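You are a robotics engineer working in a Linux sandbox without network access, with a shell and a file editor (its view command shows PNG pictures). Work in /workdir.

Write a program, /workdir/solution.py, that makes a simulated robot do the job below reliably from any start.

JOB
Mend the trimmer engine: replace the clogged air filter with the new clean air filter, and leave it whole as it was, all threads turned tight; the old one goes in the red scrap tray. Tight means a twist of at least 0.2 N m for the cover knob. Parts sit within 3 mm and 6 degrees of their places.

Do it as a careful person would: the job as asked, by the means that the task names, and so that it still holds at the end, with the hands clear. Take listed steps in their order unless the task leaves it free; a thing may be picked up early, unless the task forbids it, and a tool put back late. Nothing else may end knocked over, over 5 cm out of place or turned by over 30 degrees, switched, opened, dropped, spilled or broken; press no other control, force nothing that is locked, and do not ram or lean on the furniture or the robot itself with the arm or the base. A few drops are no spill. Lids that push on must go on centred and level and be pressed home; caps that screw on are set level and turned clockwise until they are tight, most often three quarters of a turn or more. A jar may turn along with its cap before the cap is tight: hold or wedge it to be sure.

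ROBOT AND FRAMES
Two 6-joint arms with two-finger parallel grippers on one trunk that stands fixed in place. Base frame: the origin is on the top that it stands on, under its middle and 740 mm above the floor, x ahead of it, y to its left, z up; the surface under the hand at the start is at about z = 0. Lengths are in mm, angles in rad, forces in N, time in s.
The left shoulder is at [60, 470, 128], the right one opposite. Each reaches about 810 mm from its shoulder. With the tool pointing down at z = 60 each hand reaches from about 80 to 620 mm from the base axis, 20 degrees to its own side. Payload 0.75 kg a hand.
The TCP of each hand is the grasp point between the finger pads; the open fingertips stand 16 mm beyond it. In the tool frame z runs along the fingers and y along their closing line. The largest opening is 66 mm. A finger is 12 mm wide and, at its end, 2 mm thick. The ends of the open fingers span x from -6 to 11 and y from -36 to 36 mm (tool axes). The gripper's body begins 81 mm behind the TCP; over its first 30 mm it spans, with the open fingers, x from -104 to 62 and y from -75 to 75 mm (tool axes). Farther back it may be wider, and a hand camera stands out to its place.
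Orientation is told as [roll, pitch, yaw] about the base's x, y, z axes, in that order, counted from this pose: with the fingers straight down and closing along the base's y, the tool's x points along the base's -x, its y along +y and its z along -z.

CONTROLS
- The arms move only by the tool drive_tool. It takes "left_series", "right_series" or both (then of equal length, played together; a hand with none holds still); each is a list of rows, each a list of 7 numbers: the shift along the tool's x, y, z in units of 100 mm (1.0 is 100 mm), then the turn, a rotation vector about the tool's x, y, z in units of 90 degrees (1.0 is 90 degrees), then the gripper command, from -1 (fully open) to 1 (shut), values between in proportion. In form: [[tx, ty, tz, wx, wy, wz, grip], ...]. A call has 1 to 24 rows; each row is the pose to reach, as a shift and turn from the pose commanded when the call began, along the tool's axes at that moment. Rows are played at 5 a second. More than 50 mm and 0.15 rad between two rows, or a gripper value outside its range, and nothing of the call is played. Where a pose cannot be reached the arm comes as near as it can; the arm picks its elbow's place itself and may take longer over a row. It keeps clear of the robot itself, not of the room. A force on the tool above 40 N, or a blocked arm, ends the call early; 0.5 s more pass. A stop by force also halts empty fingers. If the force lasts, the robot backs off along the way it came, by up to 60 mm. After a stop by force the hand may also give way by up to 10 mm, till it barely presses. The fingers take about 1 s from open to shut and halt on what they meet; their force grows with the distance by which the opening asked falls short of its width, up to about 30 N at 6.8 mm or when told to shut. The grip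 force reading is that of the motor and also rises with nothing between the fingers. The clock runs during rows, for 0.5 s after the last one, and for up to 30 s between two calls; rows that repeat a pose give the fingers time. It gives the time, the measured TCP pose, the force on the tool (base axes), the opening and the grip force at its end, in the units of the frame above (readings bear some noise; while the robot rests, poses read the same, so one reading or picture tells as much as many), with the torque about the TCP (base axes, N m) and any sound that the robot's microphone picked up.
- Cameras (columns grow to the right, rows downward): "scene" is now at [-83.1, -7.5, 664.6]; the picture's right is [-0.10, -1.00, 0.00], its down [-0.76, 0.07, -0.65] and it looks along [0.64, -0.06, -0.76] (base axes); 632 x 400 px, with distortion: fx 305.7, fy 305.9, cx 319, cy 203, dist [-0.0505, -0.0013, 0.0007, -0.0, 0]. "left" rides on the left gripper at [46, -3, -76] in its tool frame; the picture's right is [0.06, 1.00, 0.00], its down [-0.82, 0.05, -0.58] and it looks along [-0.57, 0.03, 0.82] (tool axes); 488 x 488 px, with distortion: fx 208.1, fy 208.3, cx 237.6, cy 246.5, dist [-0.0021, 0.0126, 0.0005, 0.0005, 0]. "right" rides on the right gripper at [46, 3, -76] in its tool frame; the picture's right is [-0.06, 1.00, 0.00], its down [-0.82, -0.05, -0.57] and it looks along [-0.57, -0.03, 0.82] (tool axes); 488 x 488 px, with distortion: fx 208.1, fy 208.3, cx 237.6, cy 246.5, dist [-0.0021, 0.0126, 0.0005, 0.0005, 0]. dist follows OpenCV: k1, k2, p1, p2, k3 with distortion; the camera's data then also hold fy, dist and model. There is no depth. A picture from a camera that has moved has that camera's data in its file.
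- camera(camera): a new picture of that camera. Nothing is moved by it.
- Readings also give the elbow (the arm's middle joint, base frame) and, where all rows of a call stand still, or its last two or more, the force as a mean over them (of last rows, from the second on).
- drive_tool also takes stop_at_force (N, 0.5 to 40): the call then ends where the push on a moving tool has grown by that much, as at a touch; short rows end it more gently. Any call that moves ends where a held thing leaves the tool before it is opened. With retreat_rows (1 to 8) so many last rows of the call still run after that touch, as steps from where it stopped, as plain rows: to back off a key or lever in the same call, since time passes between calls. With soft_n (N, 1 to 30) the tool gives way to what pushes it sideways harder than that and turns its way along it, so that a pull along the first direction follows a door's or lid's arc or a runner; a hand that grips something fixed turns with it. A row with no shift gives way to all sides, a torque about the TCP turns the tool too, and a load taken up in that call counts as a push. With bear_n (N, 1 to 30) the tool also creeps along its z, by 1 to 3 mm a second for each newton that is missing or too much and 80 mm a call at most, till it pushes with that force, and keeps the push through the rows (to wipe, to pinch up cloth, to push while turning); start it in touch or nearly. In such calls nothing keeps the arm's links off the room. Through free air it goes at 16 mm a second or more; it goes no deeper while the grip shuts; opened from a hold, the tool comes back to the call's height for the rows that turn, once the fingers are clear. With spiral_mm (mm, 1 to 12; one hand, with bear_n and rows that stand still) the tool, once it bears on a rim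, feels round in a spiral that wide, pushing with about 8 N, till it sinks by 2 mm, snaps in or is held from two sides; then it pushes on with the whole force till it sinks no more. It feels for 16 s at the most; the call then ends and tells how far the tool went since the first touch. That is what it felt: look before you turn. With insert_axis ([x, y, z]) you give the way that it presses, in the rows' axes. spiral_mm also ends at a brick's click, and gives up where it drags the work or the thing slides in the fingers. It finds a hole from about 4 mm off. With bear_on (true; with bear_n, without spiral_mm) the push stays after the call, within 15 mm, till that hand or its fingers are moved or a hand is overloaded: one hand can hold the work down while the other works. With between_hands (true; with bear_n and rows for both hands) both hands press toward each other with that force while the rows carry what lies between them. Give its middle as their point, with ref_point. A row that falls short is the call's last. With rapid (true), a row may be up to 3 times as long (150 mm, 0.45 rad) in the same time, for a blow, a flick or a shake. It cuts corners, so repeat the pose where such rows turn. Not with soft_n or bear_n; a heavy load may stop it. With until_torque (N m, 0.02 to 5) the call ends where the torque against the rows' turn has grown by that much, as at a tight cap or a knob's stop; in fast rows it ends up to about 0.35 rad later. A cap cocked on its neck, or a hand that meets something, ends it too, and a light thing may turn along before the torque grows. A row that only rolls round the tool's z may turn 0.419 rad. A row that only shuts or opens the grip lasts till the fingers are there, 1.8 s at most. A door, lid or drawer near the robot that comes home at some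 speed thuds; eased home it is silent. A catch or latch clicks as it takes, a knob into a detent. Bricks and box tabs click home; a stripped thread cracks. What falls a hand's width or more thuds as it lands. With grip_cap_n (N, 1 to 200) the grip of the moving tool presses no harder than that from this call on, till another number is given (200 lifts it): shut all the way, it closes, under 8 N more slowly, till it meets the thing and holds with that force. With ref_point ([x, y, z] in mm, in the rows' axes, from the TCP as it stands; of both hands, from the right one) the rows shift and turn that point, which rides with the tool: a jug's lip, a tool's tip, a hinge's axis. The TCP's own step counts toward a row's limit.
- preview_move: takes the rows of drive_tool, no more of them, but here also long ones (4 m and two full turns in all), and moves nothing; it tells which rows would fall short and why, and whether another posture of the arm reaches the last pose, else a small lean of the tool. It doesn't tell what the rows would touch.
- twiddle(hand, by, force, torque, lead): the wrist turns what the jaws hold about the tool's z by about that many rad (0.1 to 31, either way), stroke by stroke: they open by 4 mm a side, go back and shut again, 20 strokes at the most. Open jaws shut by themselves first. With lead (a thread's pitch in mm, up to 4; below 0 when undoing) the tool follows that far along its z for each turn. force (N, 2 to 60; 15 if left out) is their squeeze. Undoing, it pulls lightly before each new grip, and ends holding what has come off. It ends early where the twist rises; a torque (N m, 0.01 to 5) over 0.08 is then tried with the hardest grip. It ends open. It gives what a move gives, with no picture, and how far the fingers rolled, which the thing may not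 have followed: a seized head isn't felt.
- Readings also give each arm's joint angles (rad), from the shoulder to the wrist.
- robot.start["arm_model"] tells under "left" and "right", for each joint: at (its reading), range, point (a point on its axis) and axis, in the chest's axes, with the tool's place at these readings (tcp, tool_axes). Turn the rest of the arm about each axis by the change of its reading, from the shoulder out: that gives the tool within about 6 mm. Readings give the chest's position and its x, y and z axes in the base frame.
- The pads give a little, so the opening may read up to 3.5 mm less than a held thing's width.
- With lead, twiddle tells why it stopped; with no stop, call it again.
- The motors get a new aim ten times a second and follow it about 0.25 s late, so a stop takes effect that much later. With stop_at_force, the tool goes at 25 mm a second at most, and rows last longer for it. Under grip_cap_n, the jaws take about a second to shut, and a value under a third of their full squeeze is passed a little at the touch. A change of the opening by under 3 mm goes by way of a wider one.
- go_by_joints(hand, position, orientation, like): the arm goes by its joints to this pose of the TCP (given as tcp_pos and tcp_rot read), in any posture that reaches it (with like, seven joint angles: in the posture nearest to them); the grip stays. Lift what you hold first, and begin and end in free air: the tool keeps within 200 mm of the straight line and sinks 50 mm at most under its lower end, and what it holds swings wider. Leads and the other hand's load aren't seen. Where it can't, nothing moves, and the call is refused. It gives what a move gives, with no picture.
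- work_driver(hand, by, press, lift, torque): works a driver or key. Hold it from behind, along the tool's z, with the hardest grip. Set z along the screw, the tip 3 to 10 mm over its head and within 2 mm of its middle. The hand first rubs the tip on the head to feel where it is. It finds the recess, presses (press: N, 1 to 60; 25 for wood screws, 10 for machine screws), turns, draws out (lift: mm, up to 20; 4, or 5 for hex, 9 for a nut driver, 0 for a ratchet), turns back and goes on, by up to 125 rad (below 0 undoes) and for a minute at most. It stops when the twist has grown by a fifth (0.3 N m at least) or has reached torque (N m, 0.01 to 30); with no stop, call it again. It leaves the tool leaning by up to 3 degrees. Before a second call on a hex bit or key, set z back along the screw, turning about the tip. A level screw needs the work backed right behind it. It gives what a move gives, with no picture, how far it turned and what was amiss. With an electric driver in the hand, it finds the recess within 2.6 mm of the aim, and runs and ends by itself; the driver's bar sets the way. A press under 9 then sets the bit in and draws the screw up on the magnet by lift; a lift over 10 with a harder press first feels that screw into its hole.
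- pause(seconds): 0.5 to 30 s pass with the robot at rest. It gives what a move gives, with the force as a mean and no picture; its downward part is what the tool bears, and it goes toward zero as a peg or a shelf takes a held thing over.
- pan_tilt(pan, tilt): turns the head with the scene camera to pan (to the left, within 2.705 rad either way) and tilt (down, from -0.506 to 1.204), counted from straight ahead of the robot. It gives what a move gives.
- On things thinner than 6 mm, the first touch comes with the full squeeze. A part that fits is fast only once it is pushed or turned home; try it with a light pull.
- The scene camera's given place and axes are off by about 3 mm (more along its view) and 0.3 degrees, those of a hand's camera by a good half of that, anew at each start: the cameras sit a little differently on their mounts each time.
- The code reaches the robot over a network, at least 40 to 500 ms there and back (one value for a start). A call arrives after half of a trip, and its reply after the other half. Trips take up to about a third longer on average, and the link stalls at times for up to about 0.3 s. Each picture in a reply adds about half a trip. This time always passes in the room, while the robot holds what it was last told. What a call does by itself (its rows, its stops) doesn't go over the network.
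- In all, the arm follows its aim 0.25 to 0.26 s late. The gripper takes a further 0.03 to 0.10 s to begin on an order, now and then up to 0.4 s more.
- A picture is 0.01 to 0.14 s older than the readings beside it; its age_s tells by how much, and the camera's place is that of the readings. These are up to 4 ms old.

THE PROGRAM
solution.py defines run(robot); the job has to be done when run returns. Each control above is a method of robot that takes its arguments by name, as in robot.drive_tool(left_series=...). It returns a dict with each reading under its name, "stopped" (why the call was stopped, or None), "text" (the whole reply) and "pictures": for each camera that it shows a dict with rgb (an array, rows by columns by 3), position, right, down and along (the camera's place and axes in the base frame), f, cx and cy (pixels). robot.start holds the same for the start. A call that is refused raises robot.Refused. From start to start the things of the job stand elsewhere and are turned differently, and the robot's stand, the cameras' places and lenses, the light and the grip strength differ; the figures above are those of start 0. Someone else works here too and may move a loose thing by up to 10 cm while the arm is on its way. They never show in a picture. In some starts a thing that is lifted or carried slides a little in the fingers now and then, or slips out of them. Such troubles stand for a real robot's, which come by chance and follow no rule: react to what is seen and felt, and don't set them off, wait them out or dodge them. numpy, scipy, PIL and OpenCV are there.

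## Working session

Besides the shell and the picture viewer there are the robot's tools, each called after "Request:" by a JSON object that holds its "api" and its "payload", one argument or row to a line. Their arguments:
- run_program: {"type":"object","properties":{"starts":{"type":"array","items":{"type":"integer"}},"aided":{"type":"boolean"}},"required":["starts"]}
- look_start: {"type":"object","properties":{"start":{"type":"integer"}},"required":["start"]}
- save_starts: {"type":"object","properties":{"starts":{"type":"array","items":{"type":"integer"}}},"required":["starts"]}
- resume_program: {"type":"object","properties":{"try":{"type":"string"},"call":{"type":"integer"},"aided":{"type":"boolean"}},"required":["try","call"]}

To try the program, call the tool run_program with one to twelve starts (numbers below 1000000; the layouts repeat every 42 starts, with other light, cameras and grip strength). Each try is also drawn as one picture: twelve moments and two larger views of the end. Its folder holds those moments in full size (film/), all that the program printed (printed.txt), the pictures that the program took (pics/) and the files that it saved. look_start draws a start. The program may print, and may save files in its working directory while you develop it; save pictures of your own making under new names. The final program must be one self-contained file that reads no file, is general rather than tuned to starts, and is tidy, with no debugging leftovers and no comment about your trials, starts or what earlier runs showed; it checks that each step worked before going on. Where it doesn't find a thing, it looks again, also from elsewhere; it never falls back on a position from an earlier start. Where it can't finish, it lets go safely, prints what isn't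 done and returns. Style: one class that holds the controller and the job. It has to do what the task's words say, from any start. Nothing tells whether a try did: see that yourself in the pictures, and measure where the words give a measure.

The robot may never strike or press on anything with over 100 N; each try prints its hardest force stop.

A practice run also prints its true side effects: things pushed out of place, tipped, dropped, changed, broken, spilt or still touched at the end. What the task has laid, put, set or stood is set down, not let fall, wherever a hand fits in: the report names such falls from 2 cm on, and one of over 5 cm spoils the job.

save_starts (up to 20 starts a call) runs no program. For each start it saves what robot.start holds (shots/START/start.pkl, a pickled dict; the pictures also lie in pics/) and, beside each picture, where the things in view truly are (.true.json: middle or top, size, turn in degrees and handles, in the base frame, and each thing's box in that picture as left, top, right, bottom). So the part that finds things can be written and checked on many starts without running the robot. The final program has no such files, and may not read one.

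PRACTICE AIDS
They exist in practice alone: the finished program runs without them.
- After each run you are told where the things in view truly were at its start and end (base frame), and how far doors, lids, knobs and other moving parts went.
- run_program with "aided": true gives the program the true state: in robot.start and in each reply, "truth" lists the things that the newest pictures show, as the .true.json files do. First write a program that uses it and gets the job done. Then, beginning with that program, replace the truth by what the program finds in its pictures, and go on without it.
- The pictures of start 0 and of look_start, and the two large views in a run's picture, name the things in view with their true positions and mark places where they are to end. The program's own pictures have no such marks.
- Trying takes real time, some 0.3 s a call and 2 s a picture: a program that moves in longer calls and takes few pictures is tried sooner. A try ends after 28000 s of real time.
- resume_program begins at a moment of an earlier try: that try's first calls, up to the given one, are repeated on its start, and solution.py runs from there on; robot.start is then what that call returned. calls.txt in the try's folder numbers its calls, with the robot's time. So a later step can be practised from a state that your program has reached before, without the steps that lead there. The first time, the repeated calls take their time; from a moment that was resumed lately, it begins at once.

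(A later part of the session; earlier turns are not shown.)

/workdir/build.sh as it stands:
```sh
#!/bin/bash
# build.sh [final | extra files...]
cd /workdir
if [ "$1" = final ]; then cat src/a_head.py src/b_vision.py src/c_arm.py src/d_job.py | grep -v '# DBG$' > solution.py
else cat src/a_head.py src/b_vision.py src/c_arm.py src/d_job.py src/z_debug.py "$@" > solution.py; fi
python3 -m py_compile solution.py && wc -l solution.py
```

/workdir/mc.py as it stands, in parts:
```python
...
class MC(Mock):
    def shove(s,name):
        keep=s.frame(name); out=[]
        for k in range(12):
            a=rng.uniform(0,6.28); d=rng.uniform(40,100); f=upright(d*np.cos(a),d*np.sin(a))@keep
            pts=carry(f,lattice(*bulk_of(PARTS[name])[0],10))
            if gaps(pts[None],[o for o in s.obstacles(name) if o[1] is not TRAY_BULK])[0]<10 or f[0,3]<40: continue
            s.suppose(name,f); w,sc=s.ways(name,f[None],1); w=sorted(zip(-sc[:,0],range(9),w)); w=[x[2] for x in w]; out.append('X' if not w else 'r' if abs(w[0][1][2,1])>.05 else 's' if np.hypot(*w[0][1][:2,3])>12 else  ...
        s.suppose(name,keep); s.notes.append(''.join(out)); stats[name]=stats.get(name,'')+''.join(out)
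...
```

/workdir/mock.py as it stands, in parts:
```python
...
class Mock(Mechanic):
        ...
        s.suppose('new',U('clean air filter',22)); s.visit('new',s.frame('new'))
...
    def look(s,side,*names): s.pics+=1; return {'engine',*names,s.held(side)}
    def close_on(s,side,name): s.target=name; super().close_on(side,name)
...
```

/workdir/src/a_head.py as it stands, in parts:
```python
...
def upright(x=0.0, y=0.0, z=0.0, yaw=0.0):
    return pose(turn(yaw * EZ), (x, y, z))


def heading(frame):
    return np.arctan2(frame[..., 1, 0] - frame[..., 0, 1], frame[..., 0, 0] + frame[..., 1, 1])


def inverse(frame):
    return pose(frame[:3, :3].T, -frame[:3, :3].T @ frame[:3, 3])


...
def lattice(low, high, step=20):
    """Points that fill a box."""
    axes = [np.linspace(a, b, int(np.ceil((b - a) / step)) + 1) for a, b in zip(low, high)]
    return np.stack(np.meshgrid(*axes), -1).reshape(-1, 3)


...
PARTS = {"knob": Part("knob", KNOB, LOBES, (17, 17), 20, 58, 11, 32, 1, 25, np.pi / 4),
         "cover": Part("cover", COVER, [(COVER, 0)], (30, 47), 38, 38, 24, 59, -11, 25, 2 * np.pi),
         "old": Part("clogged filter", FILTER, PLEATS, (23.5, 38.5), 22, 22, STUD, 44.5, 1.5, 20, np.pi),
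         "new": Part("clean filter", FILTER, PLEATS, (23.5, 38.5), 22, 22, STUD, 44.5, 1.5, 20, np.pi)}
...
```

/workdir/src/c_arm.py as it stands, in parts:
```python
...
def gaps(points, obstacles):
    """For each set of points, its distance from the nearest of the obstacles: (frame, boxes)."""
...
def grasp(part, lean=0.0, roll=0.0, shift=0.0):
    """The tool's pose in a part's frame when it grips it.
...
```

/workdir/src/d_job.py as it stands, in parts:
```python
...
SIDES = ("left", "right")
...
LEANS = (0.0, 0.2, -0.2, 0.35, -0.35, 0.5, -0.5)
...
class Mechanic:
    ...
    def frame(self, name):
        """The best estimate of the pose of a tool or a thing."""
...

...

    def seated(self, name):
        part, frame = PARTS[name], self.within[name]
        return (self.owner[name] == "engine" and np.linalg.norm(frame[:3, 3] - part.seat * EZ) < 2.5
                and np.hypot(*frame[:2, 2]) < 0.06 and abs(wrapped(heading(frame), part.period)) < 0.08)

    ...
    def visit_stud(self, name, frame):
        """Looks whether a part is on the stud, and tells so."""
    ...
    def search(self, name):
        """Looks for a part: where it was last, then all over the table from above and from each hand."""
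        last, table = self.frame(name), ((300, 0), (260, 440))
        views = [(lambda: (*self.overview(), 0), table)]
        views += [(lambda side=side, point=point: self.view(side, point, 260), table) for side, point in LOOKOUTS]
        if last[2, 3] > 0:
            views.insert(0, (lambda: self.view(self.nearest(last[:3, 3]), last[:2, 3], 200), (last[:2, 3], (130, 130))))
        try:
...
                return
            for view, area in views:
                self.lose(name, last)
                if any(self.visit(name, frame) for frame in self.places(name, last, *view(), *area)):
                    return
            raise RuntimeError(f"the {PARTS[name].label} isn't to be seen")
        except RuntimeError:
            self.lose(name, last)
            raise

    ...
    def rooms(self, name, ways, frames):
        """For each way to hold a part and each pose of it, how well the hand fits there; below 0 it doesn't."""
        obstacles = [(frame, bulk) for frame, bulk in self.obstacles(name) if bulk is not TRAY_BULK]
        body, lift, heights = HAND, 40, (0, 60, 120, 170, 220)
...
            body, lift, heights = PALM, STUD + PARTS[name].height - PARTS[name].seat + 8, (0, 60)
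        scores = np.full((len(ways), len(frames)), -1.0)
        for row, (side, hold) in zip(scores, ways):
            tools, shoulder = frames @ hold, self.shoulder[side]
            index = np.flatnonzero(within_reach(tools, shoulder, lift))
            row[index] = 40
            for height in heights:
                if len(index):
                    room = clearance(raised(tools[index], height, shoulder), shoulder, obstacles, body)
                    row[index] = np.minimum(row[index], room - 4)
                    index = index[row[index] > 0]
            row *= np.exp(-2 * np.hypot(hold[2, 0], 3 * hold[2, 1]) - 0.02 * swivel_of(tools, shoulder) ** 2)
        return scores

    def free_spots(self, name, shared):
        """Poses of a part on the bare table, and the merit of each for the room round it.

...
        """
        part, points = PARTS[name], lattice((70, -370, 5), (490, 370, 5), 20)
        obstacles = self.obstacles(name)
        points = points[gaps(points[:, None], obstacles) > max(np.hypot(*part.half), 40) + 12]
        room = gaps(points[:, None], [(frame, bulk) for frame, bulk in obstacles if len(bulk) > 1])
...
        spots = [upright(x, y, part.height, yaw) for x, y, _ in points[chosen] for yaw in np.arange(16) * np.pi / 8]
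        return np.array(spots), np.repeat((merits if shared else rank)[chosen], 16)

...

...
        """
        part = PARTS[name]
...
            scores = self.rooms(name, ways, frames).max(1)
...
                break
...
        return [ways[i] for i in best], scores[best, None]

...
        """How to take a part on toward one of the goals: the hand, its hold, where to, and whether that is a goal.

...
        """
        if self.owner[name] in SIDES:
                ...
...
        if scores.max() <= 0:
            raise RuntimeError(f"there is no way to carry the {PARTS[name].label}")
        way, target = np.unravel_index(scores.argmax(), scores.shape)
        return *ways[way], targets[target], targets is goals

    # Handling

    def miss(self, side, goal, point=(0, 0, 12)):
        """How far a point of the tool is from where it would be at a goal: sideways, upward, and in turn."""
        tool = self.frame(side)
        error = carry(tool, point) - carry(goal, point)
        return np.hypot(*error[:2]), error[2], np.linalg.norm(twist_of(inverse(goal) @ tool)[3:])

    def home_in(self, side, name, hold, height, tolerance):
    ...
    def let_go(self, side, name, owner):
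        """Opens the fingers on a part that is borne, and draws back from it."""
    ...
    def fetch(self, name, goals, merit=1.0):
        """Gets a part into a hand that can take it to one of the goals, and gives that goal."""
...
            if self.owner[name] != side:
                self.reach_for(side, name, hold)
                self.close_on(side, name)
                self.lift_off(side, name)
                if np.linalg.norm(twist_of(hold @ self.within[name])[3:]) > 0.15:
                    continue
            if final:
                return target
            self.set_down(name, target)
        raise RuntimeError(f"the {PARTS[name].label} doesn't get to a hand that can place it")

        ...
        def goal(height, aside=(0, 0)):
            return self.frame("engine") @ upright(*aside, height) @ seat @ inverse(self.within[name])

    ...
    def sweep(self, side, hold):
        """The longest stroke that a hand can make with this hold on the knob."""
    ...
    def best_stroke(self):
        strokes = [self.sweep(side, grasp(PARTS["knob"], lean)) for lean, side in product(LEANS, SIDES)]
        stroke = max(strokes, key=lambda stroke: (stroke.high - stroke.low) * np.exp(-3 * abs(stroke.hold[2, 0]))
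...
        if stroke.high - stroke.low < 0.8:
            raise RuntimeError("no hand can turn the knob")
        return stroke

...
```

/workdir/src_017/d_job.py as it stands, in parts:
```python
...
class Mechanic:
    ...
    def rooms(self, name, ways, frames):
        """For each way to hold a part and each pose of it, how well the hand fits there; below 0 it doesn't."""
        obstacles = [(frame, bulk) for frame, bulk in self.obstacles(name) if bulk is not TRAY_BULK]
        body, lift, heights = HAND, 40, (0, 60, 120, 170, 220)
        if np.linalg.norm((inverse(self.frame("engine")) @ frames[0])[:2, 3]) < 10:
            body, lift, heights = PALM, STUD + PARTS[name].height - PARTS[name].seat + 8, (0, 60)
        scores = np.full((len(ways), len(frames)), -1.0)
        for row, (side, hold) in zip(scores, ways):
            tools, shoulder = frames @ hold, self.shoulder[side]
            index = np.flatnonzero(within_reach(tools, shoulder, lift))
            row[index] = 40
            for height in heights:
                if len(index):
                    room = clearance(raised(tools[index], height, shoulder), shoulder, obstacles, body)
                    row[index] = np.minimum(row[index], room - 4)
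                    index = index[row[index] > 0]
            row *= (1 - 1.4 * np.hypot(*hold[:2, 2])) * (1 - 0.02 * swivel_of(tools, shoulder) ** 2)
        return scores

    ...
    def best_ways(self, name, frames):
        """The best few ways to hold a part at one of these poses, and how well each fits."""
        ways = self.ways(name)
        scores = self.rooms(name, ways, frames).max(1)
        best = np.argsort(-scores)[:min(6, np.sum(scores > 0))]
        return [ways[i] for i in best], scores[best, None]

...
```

```bash
cd /workdir && python3 - <<'EOF'
p='src/d_job.py'; s=open(p).read()
def sub(a,b,new):
    global s
    i=s.index(a); j=s.index(b,i) if b else len(s); s=s[:i]+new+s[j:]
def rep(a,b):
    global s
    assert a in s,a
    s=s.replace(a,b)
sub('    def free_spots','    # Handling','''    def free_spots(self, name, shared):
        """Poses of a part on the bare table, and the merit of each for the room round it.

        They lie outside the strip that both arms reach where they can; with shared, that strip is added.
        """
        part, points = PARTS[name], lattice((70, -370, 5), (490, 370, 5), 20)
        obstacles = self.obstacles(name)
        points = points[gaps(points[:, None], obstacles) > max(np.hypot(*part.half), 40) + 12]
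        room = gaps(points[:, None], [(frame, bulk) for frame, bulk in obstacles if len(bulk) > 1])
        ranges = np.array([np.linalg.norm((points - self.shoulder[side])[:, :2], axis=1) for side in SIDES])
        merits = np.interp(room, (50, 170), (0.4, 1)) * np.interp(ranges.min(0), (180, 280, 420, 650), (0.2, 1, 1, 0.7))
        own = ranges[SIDES.index(self.owner[name]) if self.owner[name] in SIDES else 0]
        rank = merits * np.where(ranges.max(0) > 730, 1, 0.3) * np.where(own < 560, 1, 0.1)
        chosen = (rank >= np.sort(rank)[-25]) | (shared & (ranges.max(0) < 660))
        spots = [upright(x, y, part.height, yaw) for x, y, _ in points[chosen] for yaw in np.arange(16) * np.pi / 8]
        return np.array(spots), np.repeat((merits if shared else rank)[chosen], 16)

    def ways(self, name, frames, count):
        """The best ways for each hand to hold a part at one of these poses, and how well each fits.

        A way is the hand and the tool's pose in the part's frame. In a tight corner of the table
        the hand may also roll, or grip the part near an end.
        """
        part = PARTS[name]
        end = part.half[1] - 17
        for styles in (product(LEANS), product((*LEANS, 0.7, -0.7), (0, 0.2, -0.2, 0.35, -0.35), {0, end, -end})):
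            ways = [(side, upright(yaw=yaw) @ grasp(part, *style)) for style in styles
                    for yaw in np.arange(0, 6.28, min(part.period, np.pi)) for side in SIDES]
            scores = self.rooms(name, ways, frames).max(1)
            if scores.max() > 2 or self.on_stud(frames[0]) or len(frames) > 1:
                break
        order = np.argsort(-scores)
        best = [i for hand in (0, 1) for i in order[order % 2 == hand][:count] if scores[i] > 0]
        return [ways[i] for i in best], scores[best, None]

    def plan(self, name, goals, merit, enough):
        """How to take a part on toward one of the goals: the hand, its hold, where to, and whether that is a goal.

        Where no hand has enough room at both ends, the part goes by a stopover on the table.
        """
        if self.owner[name] in SIDES:
            ways, here = [(self.owner[name], inverse(self.within[name]))], np.array([[40.0]])
        else:
            ways, here = self.ways(name, self.frame(name)[None], 60 if len(goals) <= 16 else 4)
        if not ways:
            raise RuntimeError(f"no hand can get at the {PARTS[name].label}")
        targets, scores = goals, np.minimum(here, self.rooms(name, ways, goals)) * merit
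        if scores.max() <= enough:
            best = np.argsort(-here[:, 0])[:6]
            firsts, (spots, merits) = [ways[i] for i in best], self.free_spots(name, True)
            first = np.minimum(here[best], self.rooms(name, firsts, spots))
            useful = first.max(0) > 0
            spots, merits, first = spots[useful], merits[useful], first[:, useful]
            onward, there = self.ways(name, goals, 5)
            if len(spots) and onward:
                both = np.minimum(first, np.minimum(there, self.rooms(name, onward, spots)).max(0)) + first / 1000
                if both.max() > max(1.5 * scores.max(), 0.1):
                    ways, targets, scores = firsts, spots, both * merits ** 2
        if scores.max() <= 0:
            raise RuntimeError(f"there is no way to carry the {PARTS[name].label}")
        way, target = np.unravel_index(scores.argmax(), scores.shape)
        return *ways[way], targets[target], targets is goals

''')
rep('''        if np.linalg.norm((inverse(self.frame("engine")) @ frames[0])[:2, 3]) < 10:
''','''        if self.on_stud(frames[0]):
''')
rep('''            if np.linalg.norm((last - self.frame("engine"))[:2, 3]) < 20 and self.visit_stud(name, last):
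''','''            if self.on_stud(last) and self.visit_stud(name, last):
''')
rep('''    def seated(self, name):''','''    def on_stud(self, frame):
        return np.linalg.norm((frame - self.frame("engine"))[:2, 3]) < 20

    def seated(self, name):''')
rep('''        for _ in range(5):
            side, hold, target, final = self.plan(name, goals, merit)
''','''        for enough in (6, 2, 0, 0, 0):
            side, hold, target, final = self.plan(name, goals, merit, enough)
''')
rep('''        strokes = [self.sweep(side, grasp(PARTS["knob"], lean)) for lean, side in product(LEANS, SIDES)]
        stroke = max(strokes, key=lambda stroke: (stroke.high - stroke.low) * np.exp(-3 * abs(stroke.hold[2, 0])))
''','''        strokes = [self.sweep(side, grasp(PARTS["knob"], lean)) for lean, side in product(LEANS, SIDES)]
        stroke = max(strokes, key=lambda stroke: (stroke.high - stroke.low) * np.exp(-3 * abs(stroke.hold[2, 0]))
                     + 0.2 * (stroke.side == "left"))
''')
open(p,'w').write(s)
p='mc.py'; s=open(p).read(); rep('s.best_ways(name,f[None])','s.ways(name,f[None],1); w=sorted(zip(-sc[:,0],range(9),w)); w=[x[2] for x in w]'); rep("abs(w[0][1][0,2])","abs(w[0][1][2,1])"); rep("abs(w[0][1][1,2])","abs(w[0][1][2,0])"); open(p,'w').write(s)
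p='mock.py'; s=open(p).read()
rep("    def look(s,side,*names): s.pics+=1;","""    def let_go(s,side,name,owner):
        super().let_go(side,name,owner)
        if owner=='engine':
            if not s.seated(name): s.notes.append('OFF%s'%s.within[name][:3,3].round(1))
            s.within[name]=upright(z=PARTS[name].seat,yaw=heading(s.within[name]))
    def look(s,side,*names): s.pics+=1;""")
open(p,'w').write(s)
EOF
(python3 mock.py 7 25 15 31 36 2 > /tmp/a.txt 2>&1) & (python3 mock.py 35 40 14 0 28 > /tmp/b.txt 2>&1); wait; cat /tmp/a.txt /tmp/b.txt | grep -v "^Done" | cut -c1-260
```

```text
7 l 0.00 5.3 kL>490,190 cL>210,250 oL0.20>110,150(3s) oR0.20>248,-259 nL>293,48 OFF[ 0.  -0.  19.5] cL>293,48 kL>293,48 t225 49 (33, 'right', 'old', array([103.,  52., 280.]))
25 l 0.00 5.3 kL>430,310 cL>410,210 oR0.20>215,-233 nL0.20>159,47 cL>159,47 kL>159,47 t220 44 (29, 'left', 'new', array([304., 152.,  29.]))
15 l 0.00 5.3 kL>410,330 cL>470,250 oR0.48>326,-237 nL0.39>283,66 cL>283,66 kL>283,66 t205 44 (0, 'left', 'new', array([307.,  74., 167.]))
31 l 0.00 5.3 kL>410,330 cL>450,230 oR>266,-345 nR0.28>174,10(6s) cL>174,10 kL>174,10 t210 44 (20, 'right', None, array([396., -69.,  40.]))
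36 l 0.00 5.3 kL>450,330 cL>490,230 oR0.48>281,-298 nL>310,67 cL>310,67 kL>310,67 t208 44 (12, 'left', 'new', array([166.,  42.,  28.]))
2 l 0.00 5.3 kL>410,350 cL>490,310 oR0.48>251,-228 nL>165,92 cL>165,92 kL>165,92 t215 44 (27, 'right', 'old', array([154.,  60., 245.]))
35 r -0.20 2.0 kR0.20>190,-250 cL0.34>450,370 oR0.48>278,-359 nL0.20>362,-11 cL0.34>362,-11 kR0.20>362,-11 t207 44 (35, 'left', 'cover', array([376.,  16., 250.]))
40 l 0.00 5.3 kL>450,350 cL>490,250 oL>190,-90(10s) oR>270,-280 nL0.20>281,153(9s) cL>281,153 kL>281,153 t223 49 (21, 'left', 'new', array([226., 369.,  34.]))
14 l 0.00 5.3 kL>450,330 cL>490,230 oL>390,10(3s) oR>205,-291 nL0.20>162,57 cL>162,57 kL>162,57 t227 49 (27, 'left', None, array([320.,  87.,  50.]))
0 l 0.00 5.3 kL>490,210 cL>250,250 oL0.20>110,150(4s) oR0.20>259,-286 nL>274,56 cL>274,56 kL>274,56 t231 49 (28, 'right', 'old', array([103.,  56., 280.]))
28 l 0.00 5.3 kL>490,370 cL>490,230 oL0.48>206,-181 nL>233,134 cL>233,134 kL>233,134 t195 44 (21, 'left', None, array([ 199., -167.,  113.]))
```

```bash
cd /workdir && ./build.sh
```

```text
1649 solution.py
```

Request:
{"api": "run_program", "payload": {
  "starts": [0,35,2],
  "aided": true
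}}

```text
start 0: the program ran to its end; ended at 549 s after 315 calls; force stops 0; side effects: none; picture: runs/018_start0/film.png
truly, at the start (base frame, mm): trimmer engine middle [261.0, 4.0, 99.0], turned -102.0 degrees; clean air filter middle [385.0, 313.0, 15.0], turned -69.0 degrees; filter cover middle [274.0, 56.0, 157.0], turned -102.0 degrees; cover knob middle [274.0, 56.0, 186.0], turned -102.0 degrees; scrap tray top [259.0, -286.0, 4.0], turned -83.0 degrees; blue spares tray middle [385.0, 313.0, 6.0], turned -69.0 degrees; red scrap tray middle [259.0, -286.0, 6.0], turned -83.0 degrees; engine leaflet middle [529.0, -269.0, 133.0], turned -90.0 degrees
truly, at the end (base frame, mm): trimmer engine middle [261.0, 5.0, 99.0], turned -102.0 degrees; filter cover middle [273.0, 57.0, 157.0], turned -102.0 degrees; cover knob middle [491.0, 200.0, 10.0], turned 44.0 degrees; clogged air filter middle [261.0, -284.0, 15.0], turned 6.0 degrees; scrap tray top [259.0, -286.0, 4.0], turned -83.0 degrees; red scrap tray middle [259.0, -286.0, 6.0], turned -83.0 degrees; blue spares tray middle [385.0, 313.0, 6.0], turned -69.0 degrees; engine leaflet middle [529.0, -269.0, 133.0], turned -90.0 degrees; blue t-shirt middle [396.0, 696.0, 2.0], its own corners (two of the hem, then the upper outer ends) [[229.0, 465.0, 2.0], [562.0, 465.0, 2.0], [648.0, 811.0, 3.0], [143.0, 811.0, 3.0]], the middle of its top edge [396.0, 899.0, 2.0], 100% lying open
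ngine/ sup 0.82 n 160 strain 0 [ 0.3  0.6 -0.2] [ 0.1 -0.1 -0. ]
   places [(np.float64(0.59), array([ 193., -288.])), (np.float64(0.52), array([ 202., -291.])), (np.float64(0.38), array([ 203., -347.])), (np.float64(0.36), array([ 191., -238.]))]
[visit knob] n=304 t=527
    d305 t529 r to [ 181. -305.  130.] err [ 0.3 -0.6 -1.3] [0.1 0.1 0.4] F [1.4, 1.7, 2.7] w 65.9 n 3 
    p306 engine/ sup 0.92 n 17 strain 0 [ 0.1  0.3 -0. ] [ 0. -0. -0.]
    p306 knob/table sup 0.60 n 64 strain 1 [-0.1  5.4 -0.2] [-0.3  0.1 -2.5]
      = T knob [491.0, 200.0, 10.0] 44.0 0 est [ 198.1 -289.3   13.8]
STEP start the knob on its thread at n=306 t=529 cpu=62 wall=668
[plan knob] n=306 t=529
   -> ['right', ([0.0, 0.0, 1.0], 0, [0.0, 0.0]), ([70.0, -170.0, 20.0], 0, [0.0, 0.0]), False] 3.4s
[reach_for right knob] n=306 t=529
    d307 t536 r to [ 198. -289.  100.] err [-0.8  0.2 -1.4] [-0.   0.4 -0.1] F [0.6, 0.1, 2.6] w 65.9 n 10 
    p308 engine/ sup 0.00 n 0 strain 0 [0. 0. 0.] [0. 0. 0.]
    p308 knob/table sup 0.52 n 64 strain 0 [-0.3 -1.2  0.1] [-0.  -0.2  1. ]
Trouble when trying to start the knob on its thread: the knob isn't where it was
STEP draw the hands back at n=308 t=536 cpu=66 wall=679
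[draw_back ] n=308 t=536
    d310 t540 r to [ 197. -289.  158.] err [ 0.1 -0.7 -0.8] [ 0.1 -0.   0.3] F [0.2, 0.7, -5.0] w 65.9 n 7 
STEP find the knob at n=310 t=540 cpu=66 wall=682
[search knob] n=310 t=540
    d311 t543 r to [ 186. -305.  200.] err [ 0.4 -0.2  0.3] [ 0.3 -0.1  0.2] F [1.0, 1.1, -4.5] w 65.9 n 10 
    p312 engine/ sup 0.83 n 140 strain 0 [ 0.4 -0.7 -0.4] [-0.  -0.1  0.1]
   places [(np.float64(0.57), array([ 192., -290.])), (np.float64(0.48), array([ 199., -296.])), (np.float64(0.35), array([ 190., -238.])), (np.float64(0.35), array([ 203., -348.]))]
[visit knob] n=312 t=543
    d313 t545 r to [ 180. -306.  130.] err [-0.5 -0.5 -1.3] [-0.1  0.  -0.2] F [0.2, 0.7, 3.0] w 65.9 n 3 
    p314 engine/ sup 0.92 n 18 strain 0 [ 0.1  0.5 -0. ] [ 0. -0. -0.]
    p314 knob/table sup 0.57 n 63 strain 0 [-1.6  4.6 -0.2] [ 0.1 -0.   0.8]
      = T knob [491.0, 200.0, 10.0] 44.0 0 est [ 196.8 -289.3   13.8]
STEP bring the arms to rest at n=314 t=545 cpu=67 wall=691
    d315 t549 r to [ 260. -423.  310.] err [ 0.5 -1.  -1.6] [-0.1  0.3  0.2] F [-3.1, -1.2, -5.6] w 65.9 n 8 
Not done: start the knob on its thread; tighten the knob; check the red tray
END t 548.8 calls 315 offsets [ 15.   5.   1. -70.  58. -68.] [ 1.9 -1.3  1.7] [-11.   1.   6.  33.  30.   8.] [1.2 1.3 1.5]

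start 35: the program ran to its end; ended at 492 s after 287 calls; force stops 0; side effects: none; picture: runs/018_start35/film.png
truly, at the start (base frame, mm): trimmer engine middle [319.0, -42.0, 99.0], turned -141.0 degrees; clean air filter middle [388.0, 213.0, 15.0], turned -40.0 degrees; filter cover middle [362.0, -11.0, 157.0], turned -141.0 degrees; cover knob middle [362.0, -11.0, 186.0], turned -141.0 degrees; scrap tray top [278.0, -359.0, 4.0], turned -74.0 degrees; blue t-shirt middle [396.0, 596.0, 2.0], its own corners (two of the hem, then the upper outer ends) [[229.0, 365.0, 2.0], [562.0, 365.0, 2.0], [648.0, 711.0, 3.0], [143.0, 711.0, 3.0]], the middle of its top edge [396.0, 799.0, 2.0], 100% lying open; red scrap tray middle [278.0, -359.0, 6.0], turned -74.0 degrees; engine leaflet middle [543.0, -420.0, 133.0], turned -96.0 degrees; blue spares tray middle [368.0, 214.0, 6.0], turned -58.0 degrees
truly, at the end (base frame, mm): trimmer engine middle [315.0, -39.0, 99.0], turned -151.0 degrees; clean air filter middle [388.0, 213.0, 15.0], turned -40.0 degrees; filter cover middle [451.0, 349.0, 20.0], turned -111.0 degrees; cover knob middle [372.0, -229.0, 10.0], turned -135.0 degrees; clogged air filter middle [131.0, -271.0, 11.0], turned -89.0 degrees; scrap tray top [278.0, -359.0, 4.0], turned -74.0 degrees; red scrap tray middle [278.0, -359.0, 6.0], turned -74.0 degrees; engine leaflet middle [543.0, -420.0, 133.0], turned -96.0 degrees; blue t-shirt middle [396.0, 597.0, 2.0], its own corners (two of the hem, then the upper outer ends) [[230.0, 365.0, 2.0], [561.0, 364.0, 2.0], [648.0, 711.0, 3.0], [143.0, 711.0, 3.0]], the middle of its top edge [396.0, 799.0, 2.0], 100% lying open; blue spares tray middle [368.0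, 214.0, 6.0], turned -58.0 degrees
]
      = T old [91.0, -189.0, 11.0] 91.0 0 est [  89.4 -190.7    9.9]
    ! 274 ['stops so far: 1']
    d274 t470 r to [  89. -191.   22.] err [ 0.5 -0.7  0.2] [-0.2  0.2  0. ] F [0.0, -3.8, -1.5] w 63.0 n 1 
    p275 engine/ sup 0.00 n 0 strain 0 [0. 0. 0.] [0. 0. 0.]
    p275 old/table sup 0.87 n 195 strain 1 [-0.3  0.   0.2] [0.2 0.  0. ]
      = T old [91.0, -189.0, 11.0] 91.0 0 est [  89.4 -190.6    9.9]
    ! 276 ['stops so far: 1']
[lift_off right old] n=276 t=472
    ! 277 ['stops so far: 1']
    d277 t474 r to [  90. -191.   58.] err [-0.1 -0.2 -1.1] [-0.2 -0.  -0. ] F [-0.2, -0.3, -6.1] w 44.4 n 7 
    p278 old/right sup 0.88 n 173 strain 0 [0.4 0.2 0. ] [ 0.5 -0.1 -0.1]
    p278 engine/ sup 0.00 n 0 strain 0 [0. 0. 0.] [0. 0. 0.]
      = inhand [-0.5 -0.3  1.6] [0.6 0.1] T old [91.0, -190.0, 45.0] 91.0 0 est [  89.  -190.5   43.9]
[set_down old] n=278 t=474
    ! 279 ['stops so far: 1']
    ! 280 ['stops so far: 1']
    d280 t482 r to [ 130. -270.   59.] err [-2.4 -1.6 -0.7] [-0.2  0.1 -0.1] F [-0.3, 0.5, 3.2] w 44.4 n 31 
    p281 old/right sup 0.94 n 172 strain 0 [0.  0.1 0.3] [-0.5  0.1  0. ]
    p281 engine/ sup 0.00 n 0 strain 0 [0. 0. 0.] [0. 0. 0.]
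      = inhand [-0.6 -0.3  1.4] [0.1 0. ] T old [129.0, -270.0, 47.0] -89.0 1 est [ 127.6 -271.6   45.6]
    ! 282 ['stops so far: 1']
    d282 t484 r to [ 129. -270.   37.] err [-1.6 -1.1 -2.7] [ 0.3  0.4 -0.1] F [0.3, 0.2, 4.2] w 44.4 n 4 
    ! 283 ['stops so far: 1', "stopped in row 8 (right hand): the force on the tool changed by as much as was asked; the commanded pose now lies on the row's lin"]
    d283 t486 r to [ 129. -270.   13.] err [-0.8 -2.5  8.9] [ 0.4  0.1 -0.2] F [-0.5, 0.4, -2.0] w 44.4 n 11 STOP
    ! 284 ['stops so far: 1']
    ! 285 ['stops so far: 1']
    d285 t489 r to [ 128. -273.   53.] err [-0.3 -1.   0.6] [0.4 0.  0.1] F [0.0, 0.2, -5.7] w 62.4 n 4 
    p286 engine/ sup 0.00 n 0 strain 0 [0. 0. 0.] [0. 0. 0.]
    p286 old/table sup 0.95 n 195 strain 0 [-0.1 -0.2 -0.9] [-0.1  0.   0. ]
      = T old [131.0, -271.0, 11.0] -89.0 0 est [ 129.1 -272.4   10.4]
    ! 287 ['stops so far: 1']
    d287 t492 r to [ 260. -423.  310.] err [ 0.4  0.9 -1.4] [0.1 0.8 0.4] F [-3.6, -0.1, -4.5] w 62.4 n 12 
Not done: put the clogged filter in the red tray; fit the clean filter; fit the cover; start the knob on its thread; tighten the knob; check the red tray
END t 492.4 calls 287 offsets [ 23.  -2.   3. -38. -39. -19.] [-1.3  0.3 -0.4] [  2.   1.   4. -19.  10.   3.] [-0.3  1.   0.1]

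start 2: the program ran to its end; ended at 302 s after 175 calls; force stops 0; side effects: none; picture: runs/018_start2/film.png
truly, at the start (base frame, mm): trimmer engine middle [178.0, 41.0, 99.0], turned -74.0 degrees; clean air filter middle [407.0, 223.0, 11.0], turned 127.0 degrees; filter cover middle [165.0, 92.0, 157.0], turned -74.0 degrees; cover knob middle [165.0, 92.0, 186.0], turned -74.0 degrees; scrap tray top [251.0, -228.0, 4.0], turned -81.0 degrees; blue spares tray middle [278.0, 365.0, 6.0], turned -88.0 degrees; engine leaflet middle [510.0, -218.0, 133.0], turned -95.0 degrees; red scrap tray middle [251.0, -228.0, 6.0], turned -81.0 degrees
truly, at the end (base frame, mm): trimmer engine middle [178.0, 41.0, 99.0], turned -74.0 degrees; clean air filter middle [407.0, 223.0, 11.0], turned 127.0 degrees; filter cover middle [493.0, 341.0, 19.0], turned 44.0 degrees; cover knob middle [409.0, 364.0, 10.0], turned 89.0 degrees; clogged air filter middle [292.0, -347.0, 11.0], turned 1.0 degrees; scrap tray top [251.0, -228.0, 4.0], turned -81.0 degrees; blue spares tray middle [278.0, 365.0, 6.0], turned -88.0 degrees; red scrap tray middle [251.0, -228.0, 6.0], turned -81.0 degrees; engine leaflet middle [510.0, -218.0, 133.0], turned -95.0 degrees; blue t-shirt middle [346.0, 746.0, 2.0], its own corners (two of the hem, then the upper outer ends) [[179.0, 515.0, 2.0], [512.0, 515.0, 2.0], [598.0, 861.0, 3.0], [94.0, 861.0, 3.0]], the middle of its top edge [346.0, 949.0, 2.0], 100% lying open
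58.] err [ 0.3 -1.4 -1.1] [ 0.1 -0.5 -0.1] F [1.4, 1.1, 3.9] w 44.6 n 13 
    p163 old/right sup 0.93 n 173 strain 0 [ 0.  0. -0.] [0.1 0.1 0. ]
    p163 engine/ sup 0.00 n 0 strain 0 [0. 0. 0.] [0. 0. 0.]
    p163 tray/ sup 0.89 n 18 strain 0 [ 2.1 -0.4 -0.2] [ 0.  -0.1 -0.4]
      = inhand [ 2.9 -0.3  3.3] [20.2  0.5] T old [250.0, -219.0, 142.0] -170.0 0 est [ 250.9 -222.2  143.8]
Trouble when trying to put the clogged filter in the red tray: the tray isn't where it was
STEP draw the hands back at n=163 t=279 cpu=29 wall=373
[draw_back ] n=163 t=279
    d164 t281 r to [ 252. -226.  217.] err [-0.6 -0.6  1. ] [-0.3 -0.3  0.3] F [1.8, 0.9, -5.0] w 44.6 n 6 
STEP find the engine and the trays at n=164 t=281 cpu=29 wall=377
[survey ] n=164 t=281
    d165 t284 r to [ 260. -423.  310.] err [ 0.4 -0.5 -0. ] [-0.4 -0.1  0. ] F [1.1, 0.7, -5.1] w 44.6 n 13 
STEP bring the arms to rest at n=167 t=286 cpu=30 wall=387
[plan old] n=167 t=286
   -> ['right', ([-0.0, 4.0, 2.0], 87, [-0.01, -0.35]), ([290.0, -350.0, 22.0], 0, [0.0, 0.0]), True] 0.2s
[set_down old] n=167 t=286
    d168 t291 r to [ 290. -346.   59.] err [-0.1 -0.4 -0.7] [ 0.2  0.2 -0.1] F [1.3, 1.3, 2.8] w 44.6 n 14 
    p169 old/right sup 0.93 n 175 strain 0 [ 0.2  0.1 -0. ] [-0.3  1.2  0. ]
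    p169 engine/ sup 0.00 n 0 strain 0 [0. 0. 0.] [0. 0. 0.]
      = inhand [ 2.8 -0.5  3.2] [19.9 -0.7] T old [291.0, -347.0, 45.0] 1.0 2 est [ 289.9 -350.4   45.3]
    d170 t293 r to [ 289. -346.   38.] err [1.4 0.2 0.5] [ 0.2 -0.  -0.1] F [1.8, 1.4, 3.2] w 44.6 n 4 
    ! 171 ["stopped in row 10 (right hand): the force on the tool changed by as much as was asked; the commanded pose now lies on the row's li"]
    d171 t295 r to [ 289. -346.   14.] err [ 0.6 -1.   9.9] [ 0.2  0.3 -0.3] F [-1.6, -2.8, -0.9] w 44.8 n 13 STOP
    d173 t298 r to [ 290. -347.   54.] err [-0.9 -0.4  0.1] [-0.2  0.1  0.1] F [-0.4, -0.5, -5.6] w 62.6 n 4 
    p174 engine/ sup 0.00 n 0 strain 0 [0. 0. 0.] [0. 0. 0.]
    p174 old/table sup 0.93 n 192 strain 0 [-0.   0.2 -0.2] [0.3 0.3 0.2]
      = T old [292.0, -347.0, 11.0] 1.0 0 est [ 290.6 -351.    11.1]
    d175 t302 r to [ 260. -423.  310.] err [-1.6 -1.  -0.1] [ 0.  -0.1 -0.3] F [0.1, 0.4, -5.6] w 62.6 n 14 
Not done: put the clogged filter in the red tray; fit the clean filter; fit the cover; start the knob on its thread; tighten the knob; check the red tray
END t 301.7 calls 175 offsets [ -8.   6.  -3. -32.  45.  25.] [ 0.8 -0.5  0.9] [-14.  -3.   2. -23.  20. -36.] [ 0.7  0.4 -0.5]
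```

```bash
ls /workdir/runs | tail -4
```

```text
017_start6
018_start0
018_start2
018_start35
```

```bash
cd /workdir; for r in 018_start0 018_start35 018_start2; do echo == $r; grep -E "^STEP|^Trouble|^   ->" runs/$r/printed.txt | grep -v "draw the hands" | cut -c1-150 | head -48; done
```

```text
== 018_start0
STEP find the engine and the trays at n=0 t=0 cpu=0 wall=0
STEP find the clean filter at n=6 t=9 cpu=2 wall=12
STEP undo the knob at n=10 t=16 cpu=3 wall=21
   -> ['left', ([0.0, 0.0, 1.0], 0, [0.0, 0.0]), np.float64(-3.4753880068767735), np.float64(1.8246119931232267)] 0.1s
STEP lay the knob aside at n=65 t=122 cpu=8 wall=146
   -> ['left', ([0.0, 0.0, -1.0], 23, [-0.01, -0.01]), ([490.0, 210.0, 20.0], -113, [0.0, 0.0]), True] 0.3s
Trouble when trying to lay the knob aside: the knob isn't where it was
STEP find the knob at n=75 t=144 cpu=9 wall=169
STEP lay the cover aside at n=88 t=161 cpu=12 wall=190
   -> ['left', ([0.0, 0.0, -11.0], 0, [0.0, 0.0]), ([250.0, 270.0, 38.0], -90, [0.0, 0.0]), True] 1.1s
STEP put the clogged filter in the red tray at n=103 t=190 cpu=15 wall=220
   -> ['left', ([0.0, -2.0, 2.0], 90, [0.0, 0.2]), ([90.0, 150.0, 22.0], -158, [0.0, 0.0]), False] 3.8s
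   -> ['right', ([0.0, 2.0, 2.0], -90, [-0.0, -0.2]), ([259.0, -280.0, 26.0], 6, [0.0, 0.0]), True] 0.1s
STEP fit the clean filter at n=157 t=283 cpu=25 wall=350
   -> ['left', ([0.0, 0.0, 2.0], 0, [0.0, 0.0]), ([270.0, 63.0, 160.0], 79, [0.0, 0.0]), True] 0.1s
STEP fit the cover at n=190 t=333 cpu=29 wall=420
   -> ['left', ([0.0, 0.0, -11.0], 0, [0.0, 0.0]), ([270.0, 62.0, 176.0], -101, [0.0, 0.0]), True] 0.1s
STEP start the knob on its thread at n=213 t=368 cpu=33 wall=462
   -> ['left', ([0.0, 0.0, 1.0], 0, [0.0, 0.0]), ([270.0, 62.0, 196.0], -146, [0.0, 0.0]), True] 0.4s
Trouble when trying to start the knob on its thread: the knob isn't where it was
STEP find the knob at n=219 t=381 cpu=34 wall=473
STEP start the knob on its thread at n=278 t=483 cpu=51 wall=610
   -> ['right', ([0.0, 0.0, 1.0], 0, [0.0, 0.0]), ([70.0, -170.0, 20.0], 0, [0.0, 0.0]), False] 2.8s
Trouble when trying to start the knob on its thread: the knob isn't where it was
STEP find the knob at n=284 t=495 cpu=55 wall=625
STEP start the knob on its thread at n=288 t=499 cpu=56 wall=632
   -> ['right', ([0.0, 0.0, 1.0], 0, [0.0, 0.0]), ([70.0, -170.0, 20.0], 0, [0.0, 0.0]), False] 3.3s
Trouble when trying to start the knob on its thread: the knob isn't where it was
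STEP find the knob at n=294 t=511 cpu=60 wall=646
STEP start the knob on its thread at n=298 t=515 cpu=61 wall=652
   -> ['right', ([0.0, -4.0, 2.0], 90, [0.0, 0.34]), ([267.0, 61.0, 196.0], -57, [0.0, 0.0]), True] 0.1s
Trouble when trying to start the knob on its thread: the knob isn't where it was
STEP find the knob at n=302 t=524 cpu=61 wall=660
STEP start the knob on its thread at n=306 t=529 cpu=62 wall=668
   -> ['right', ([0.0, 0.0, 1.0], 0, [0.0, 0.0]), ([70.0, -170.0, 20.0], 0, [0.0, 0.0]), False] 3.4s
Trouble when trying to start the knob on its thread: the knob isn't where it was
STEP find the knob at n=310 t=540 cpu=66 wall=682
STEP bring the arms to rest at n=314 t=545 cpu=67 wall=691
== 018_start35
STEP find the engine and the trays at n=0 t=0 cpu=0 wall=0
STEP find the clean filter at n=6 t=6 cpu=3 wall=10
STEP undo the knob at n=10 t=12 cpu=3 wall=18
   -> ['right', ([0.0, -2.0, 2.0], 90, [0.0, 0.2]), np.float64(0.9909425604498692), np.float64(2.790942560449869)] 0.1s
Trouble when trying to undo the knob: the engine isn't where it was
STEP find the engine and the trays at n=42 t=56 cpu=7 wall=79
STEP undo the knob at n=45 t=61 cpu=9 wall=87
   -> ['right', ([0.0, -2.0, 2.0], 90, [0.0, 0.2]), np.float64(1.048005601133732), np.float64(3.048005601133732)] 0.1s
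STEP lay the knob aside at n=171 t=297 cpu=19 wall=384
   -> ['right', ([-0.0, -2.0, 2.0], 92, [-0.01, 0.21]), ([370.0, -230.0, 20.0], -68, [0.0, 0.0]), True] 0.2s
STEP lay the cover aside at n=179 t=311 cpu=20 wall=402
   -> ['left', ([0.0, -4.0, -10.0], 90, [0.0, 0.34]), ([450.0, 350.0, 38.0], -113, [0.0, 0.0]), True] 0.5s
STEP put the clogged filter in the red tray at n=200 t=345 cpu=22 wall=449
   -> ['right', ([0.0, 4.0, 3.0], 90, [0.0, -0.34]), ([274.0, -354.0, 26.0], 16, [0.0, 0.0]), True] 0.0s
Trouble when trying to put the clogged filter in the red tray: the tray isn't where it was
STEP find the engine and the trays at n=223 t=378 cpu=25 wall=491
STEP put the clogged filter in the red tray at n=226 t=383 cpu=27 wall=502
   -> ['right', ([-0.0, 2.0, 2.0], 95, [0.01, -0.37]), ([274.0, -354.0, 26.0], 16, [0.0, 0.0]), True] 0.0s
Trouble when trying to put the clogged filter in the red tray: the tray isn't where it was
STEP find the engine and the trays at n=229 t=391 cpu=27 wall=515
STEP put the clogged filter in the red tray at n=232 t=396 cpu=29 wall=526
   -> ['right', ([-0.0, 2.0, 2.0], 96, [0.02, -0.37]), ([274.0, -354.0, 26.0], 16, [0.0, 0.0]), True] 0.0s
Trouble when trying to put the clogged filter in the red tray: the tray isn't where it was
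STEP find the engine and the trays at n=235 t=404 cpu=29 wall=538
STEP put the clogged filter in the red tray at n=238 t=409 cpu=31 wall=549
   -> ['right', ([-0.0, 2.0, 2.0], 95, [0.02, -0.37]), ([274.0, -354.0, 26.0], 16, [0.0, 0.0]), True] 0.0s
Trouble when trying to put the clogged filter in the red tray: the tray isn't where it was
STEP find the engine and the trays at n=241 t=417 cpu=31 wall=562
STEP put the clogged filter in the red tray at n=244 t=422 cpu=33 wall=572
   -> ['right', ([-0.0, 2.0, 2.0], 94, [0.01, -0.37]), ([274.0, -354.0, 26.0], 16, [0.0, 0.0]), True] 0.0s
Trouble when trying to put the clogged filter in the red tray: the tray isn't where it was
STEP find the engine and the trays at n=247 t=430 cpu=33 wall=587
STEP bring the arms to rest at n=250 t=435 cpu=35 wall=598
   -> ['right', ([-0.0, 2.0, 5.0], 96, [0.02, -0.32]), ([90.0, -190.0, 22.0], 90, [0.0, 0.0]), False] 5.8s
   -> ['right', ([0.0, 0.0, 2.0], 0, [0.0, 0.0]), ([130.0, -270.0, 22.0], -90, [0.0, 0.0]), True] 1.1s
== 018_start2
STEP find the engine and the trays at n=0 t=0 cpu=0 wall=0
STEP find the clean filter at n=6 t=6 cpu=3 wall=10
STEP undo the knob at n=10 t=12 cpu=3 wall=18
   -> ['left', ([0.0, 0.0, 1.0], 0, [0.0, 0.0]), np.float64(-4.177827855770181), np.float64(1.12217214422982)] 0.1s
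STEP lay the knob aside at n=69 t=113 cpu=8 wall=147
   -> ['left', ([0.0, 1.0, 0.0], -160, [-0.01, 0.0]), ([410.0, 370.0, 20.0], -113, [0.0, 0.0]), True] 0.3s
STEP lay the cover aside at n=77 t=127 cpu=9 wall=164
   -> ['left', ([0.0, 0.0, -11.0], 0, [0.0, 0.0]), ([490.0, 350.0, 38.0], 45, [0.0, 0.0]), True] 1.0s
STEP put the clogged filter in the red tray at n=96 t=159 cpu=12 wall=197
   -> ['left', ([0.0, -2.0, 2.0], 90, [0.0, 0.2]), ([70.0, -150.0, 22.0], 158, [0.0, 0.0]), False] 2.7s
   -> ['right', ([0.0, 4.0, 3.0], 90, [0.0, -0.34]), ([251.0, -221.0, 26.0], 99, [0.0, 0.0]), True] 0.1s
Trouble when trying to put the clogged filter in the red tray: the tray isn't where it was
STEP find the engine and the trays at n=139 t=229 cpu=20 wall=278
STEP put the clogged filter in the red tray at n=143 t=237 cpu=22 wall=293
   -> ['right', ([-0.0, 4.0, 2.0], 93, [0.01, -0.34]), ([251.0, -221.0, 26.0], -171, [0.0, 0.0]), True] 0.0s
Trouble when trying to put the clogged filter in the red tray: the tray isn't where it was
STEP find the engine and the trays at n=146 t=245 cpu=22 wall=304
STEP put the clogged filter in the red tray at n=149 t=249 cpu=24 wall=314
   -> ['right', ([-0.0, 4.0, 2.0], 88, [-0.01, -0.35]), ([251.0, -221.0, 26.0], -171, [0.0, 0.0]), True] 0.0s
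Trouble when trying to put the clogged filter in the red tray: the tray isn't where it was
STEP find the engine and the trays at n=152 t=257 cpu=24 wall=329
STEP put the clogged filter in the red tray at n=155 t=261 cpu=26 wall=339
   -> ['right', ([-0.0, 4.0, 2.0], 86, [-0.01, -0.35]), ([251.0, -221.0, 26.0], -171, [0.0, 0.0]), True] 0.0s
Trouble when trying to put the clogged filter in the red tray: the tray isn't where it was
STEP find the engine and the trays at n=158 t=269 cpu=26 wall=353
STEP put the clogged filter in the red tray at n=161 t=273 cpu=28 wall=364
   -> ['right', ([-0.0, 4.0, 2.0], 87, [-0.01, -0.35]), ([251.0, -221.0, 26.0], -171, [0.0, 0.0]), True] 0.0s
Trouble when trying to put the clogged filter in the red tray: the tray isn't where it was
STEP find the engine and the trays at n=164 t=281 cpu=29 wall=377
STEP bring the arms to rest at n=167 t=286 cpu=30 wall=387
   -> ['right', ([-0.0, 4.0, 2.0], 87, [-0.01, -0.35]), ([290.0, -350.0, 22.0], 0, [0.0, 0.0]), True] 0.2s
```

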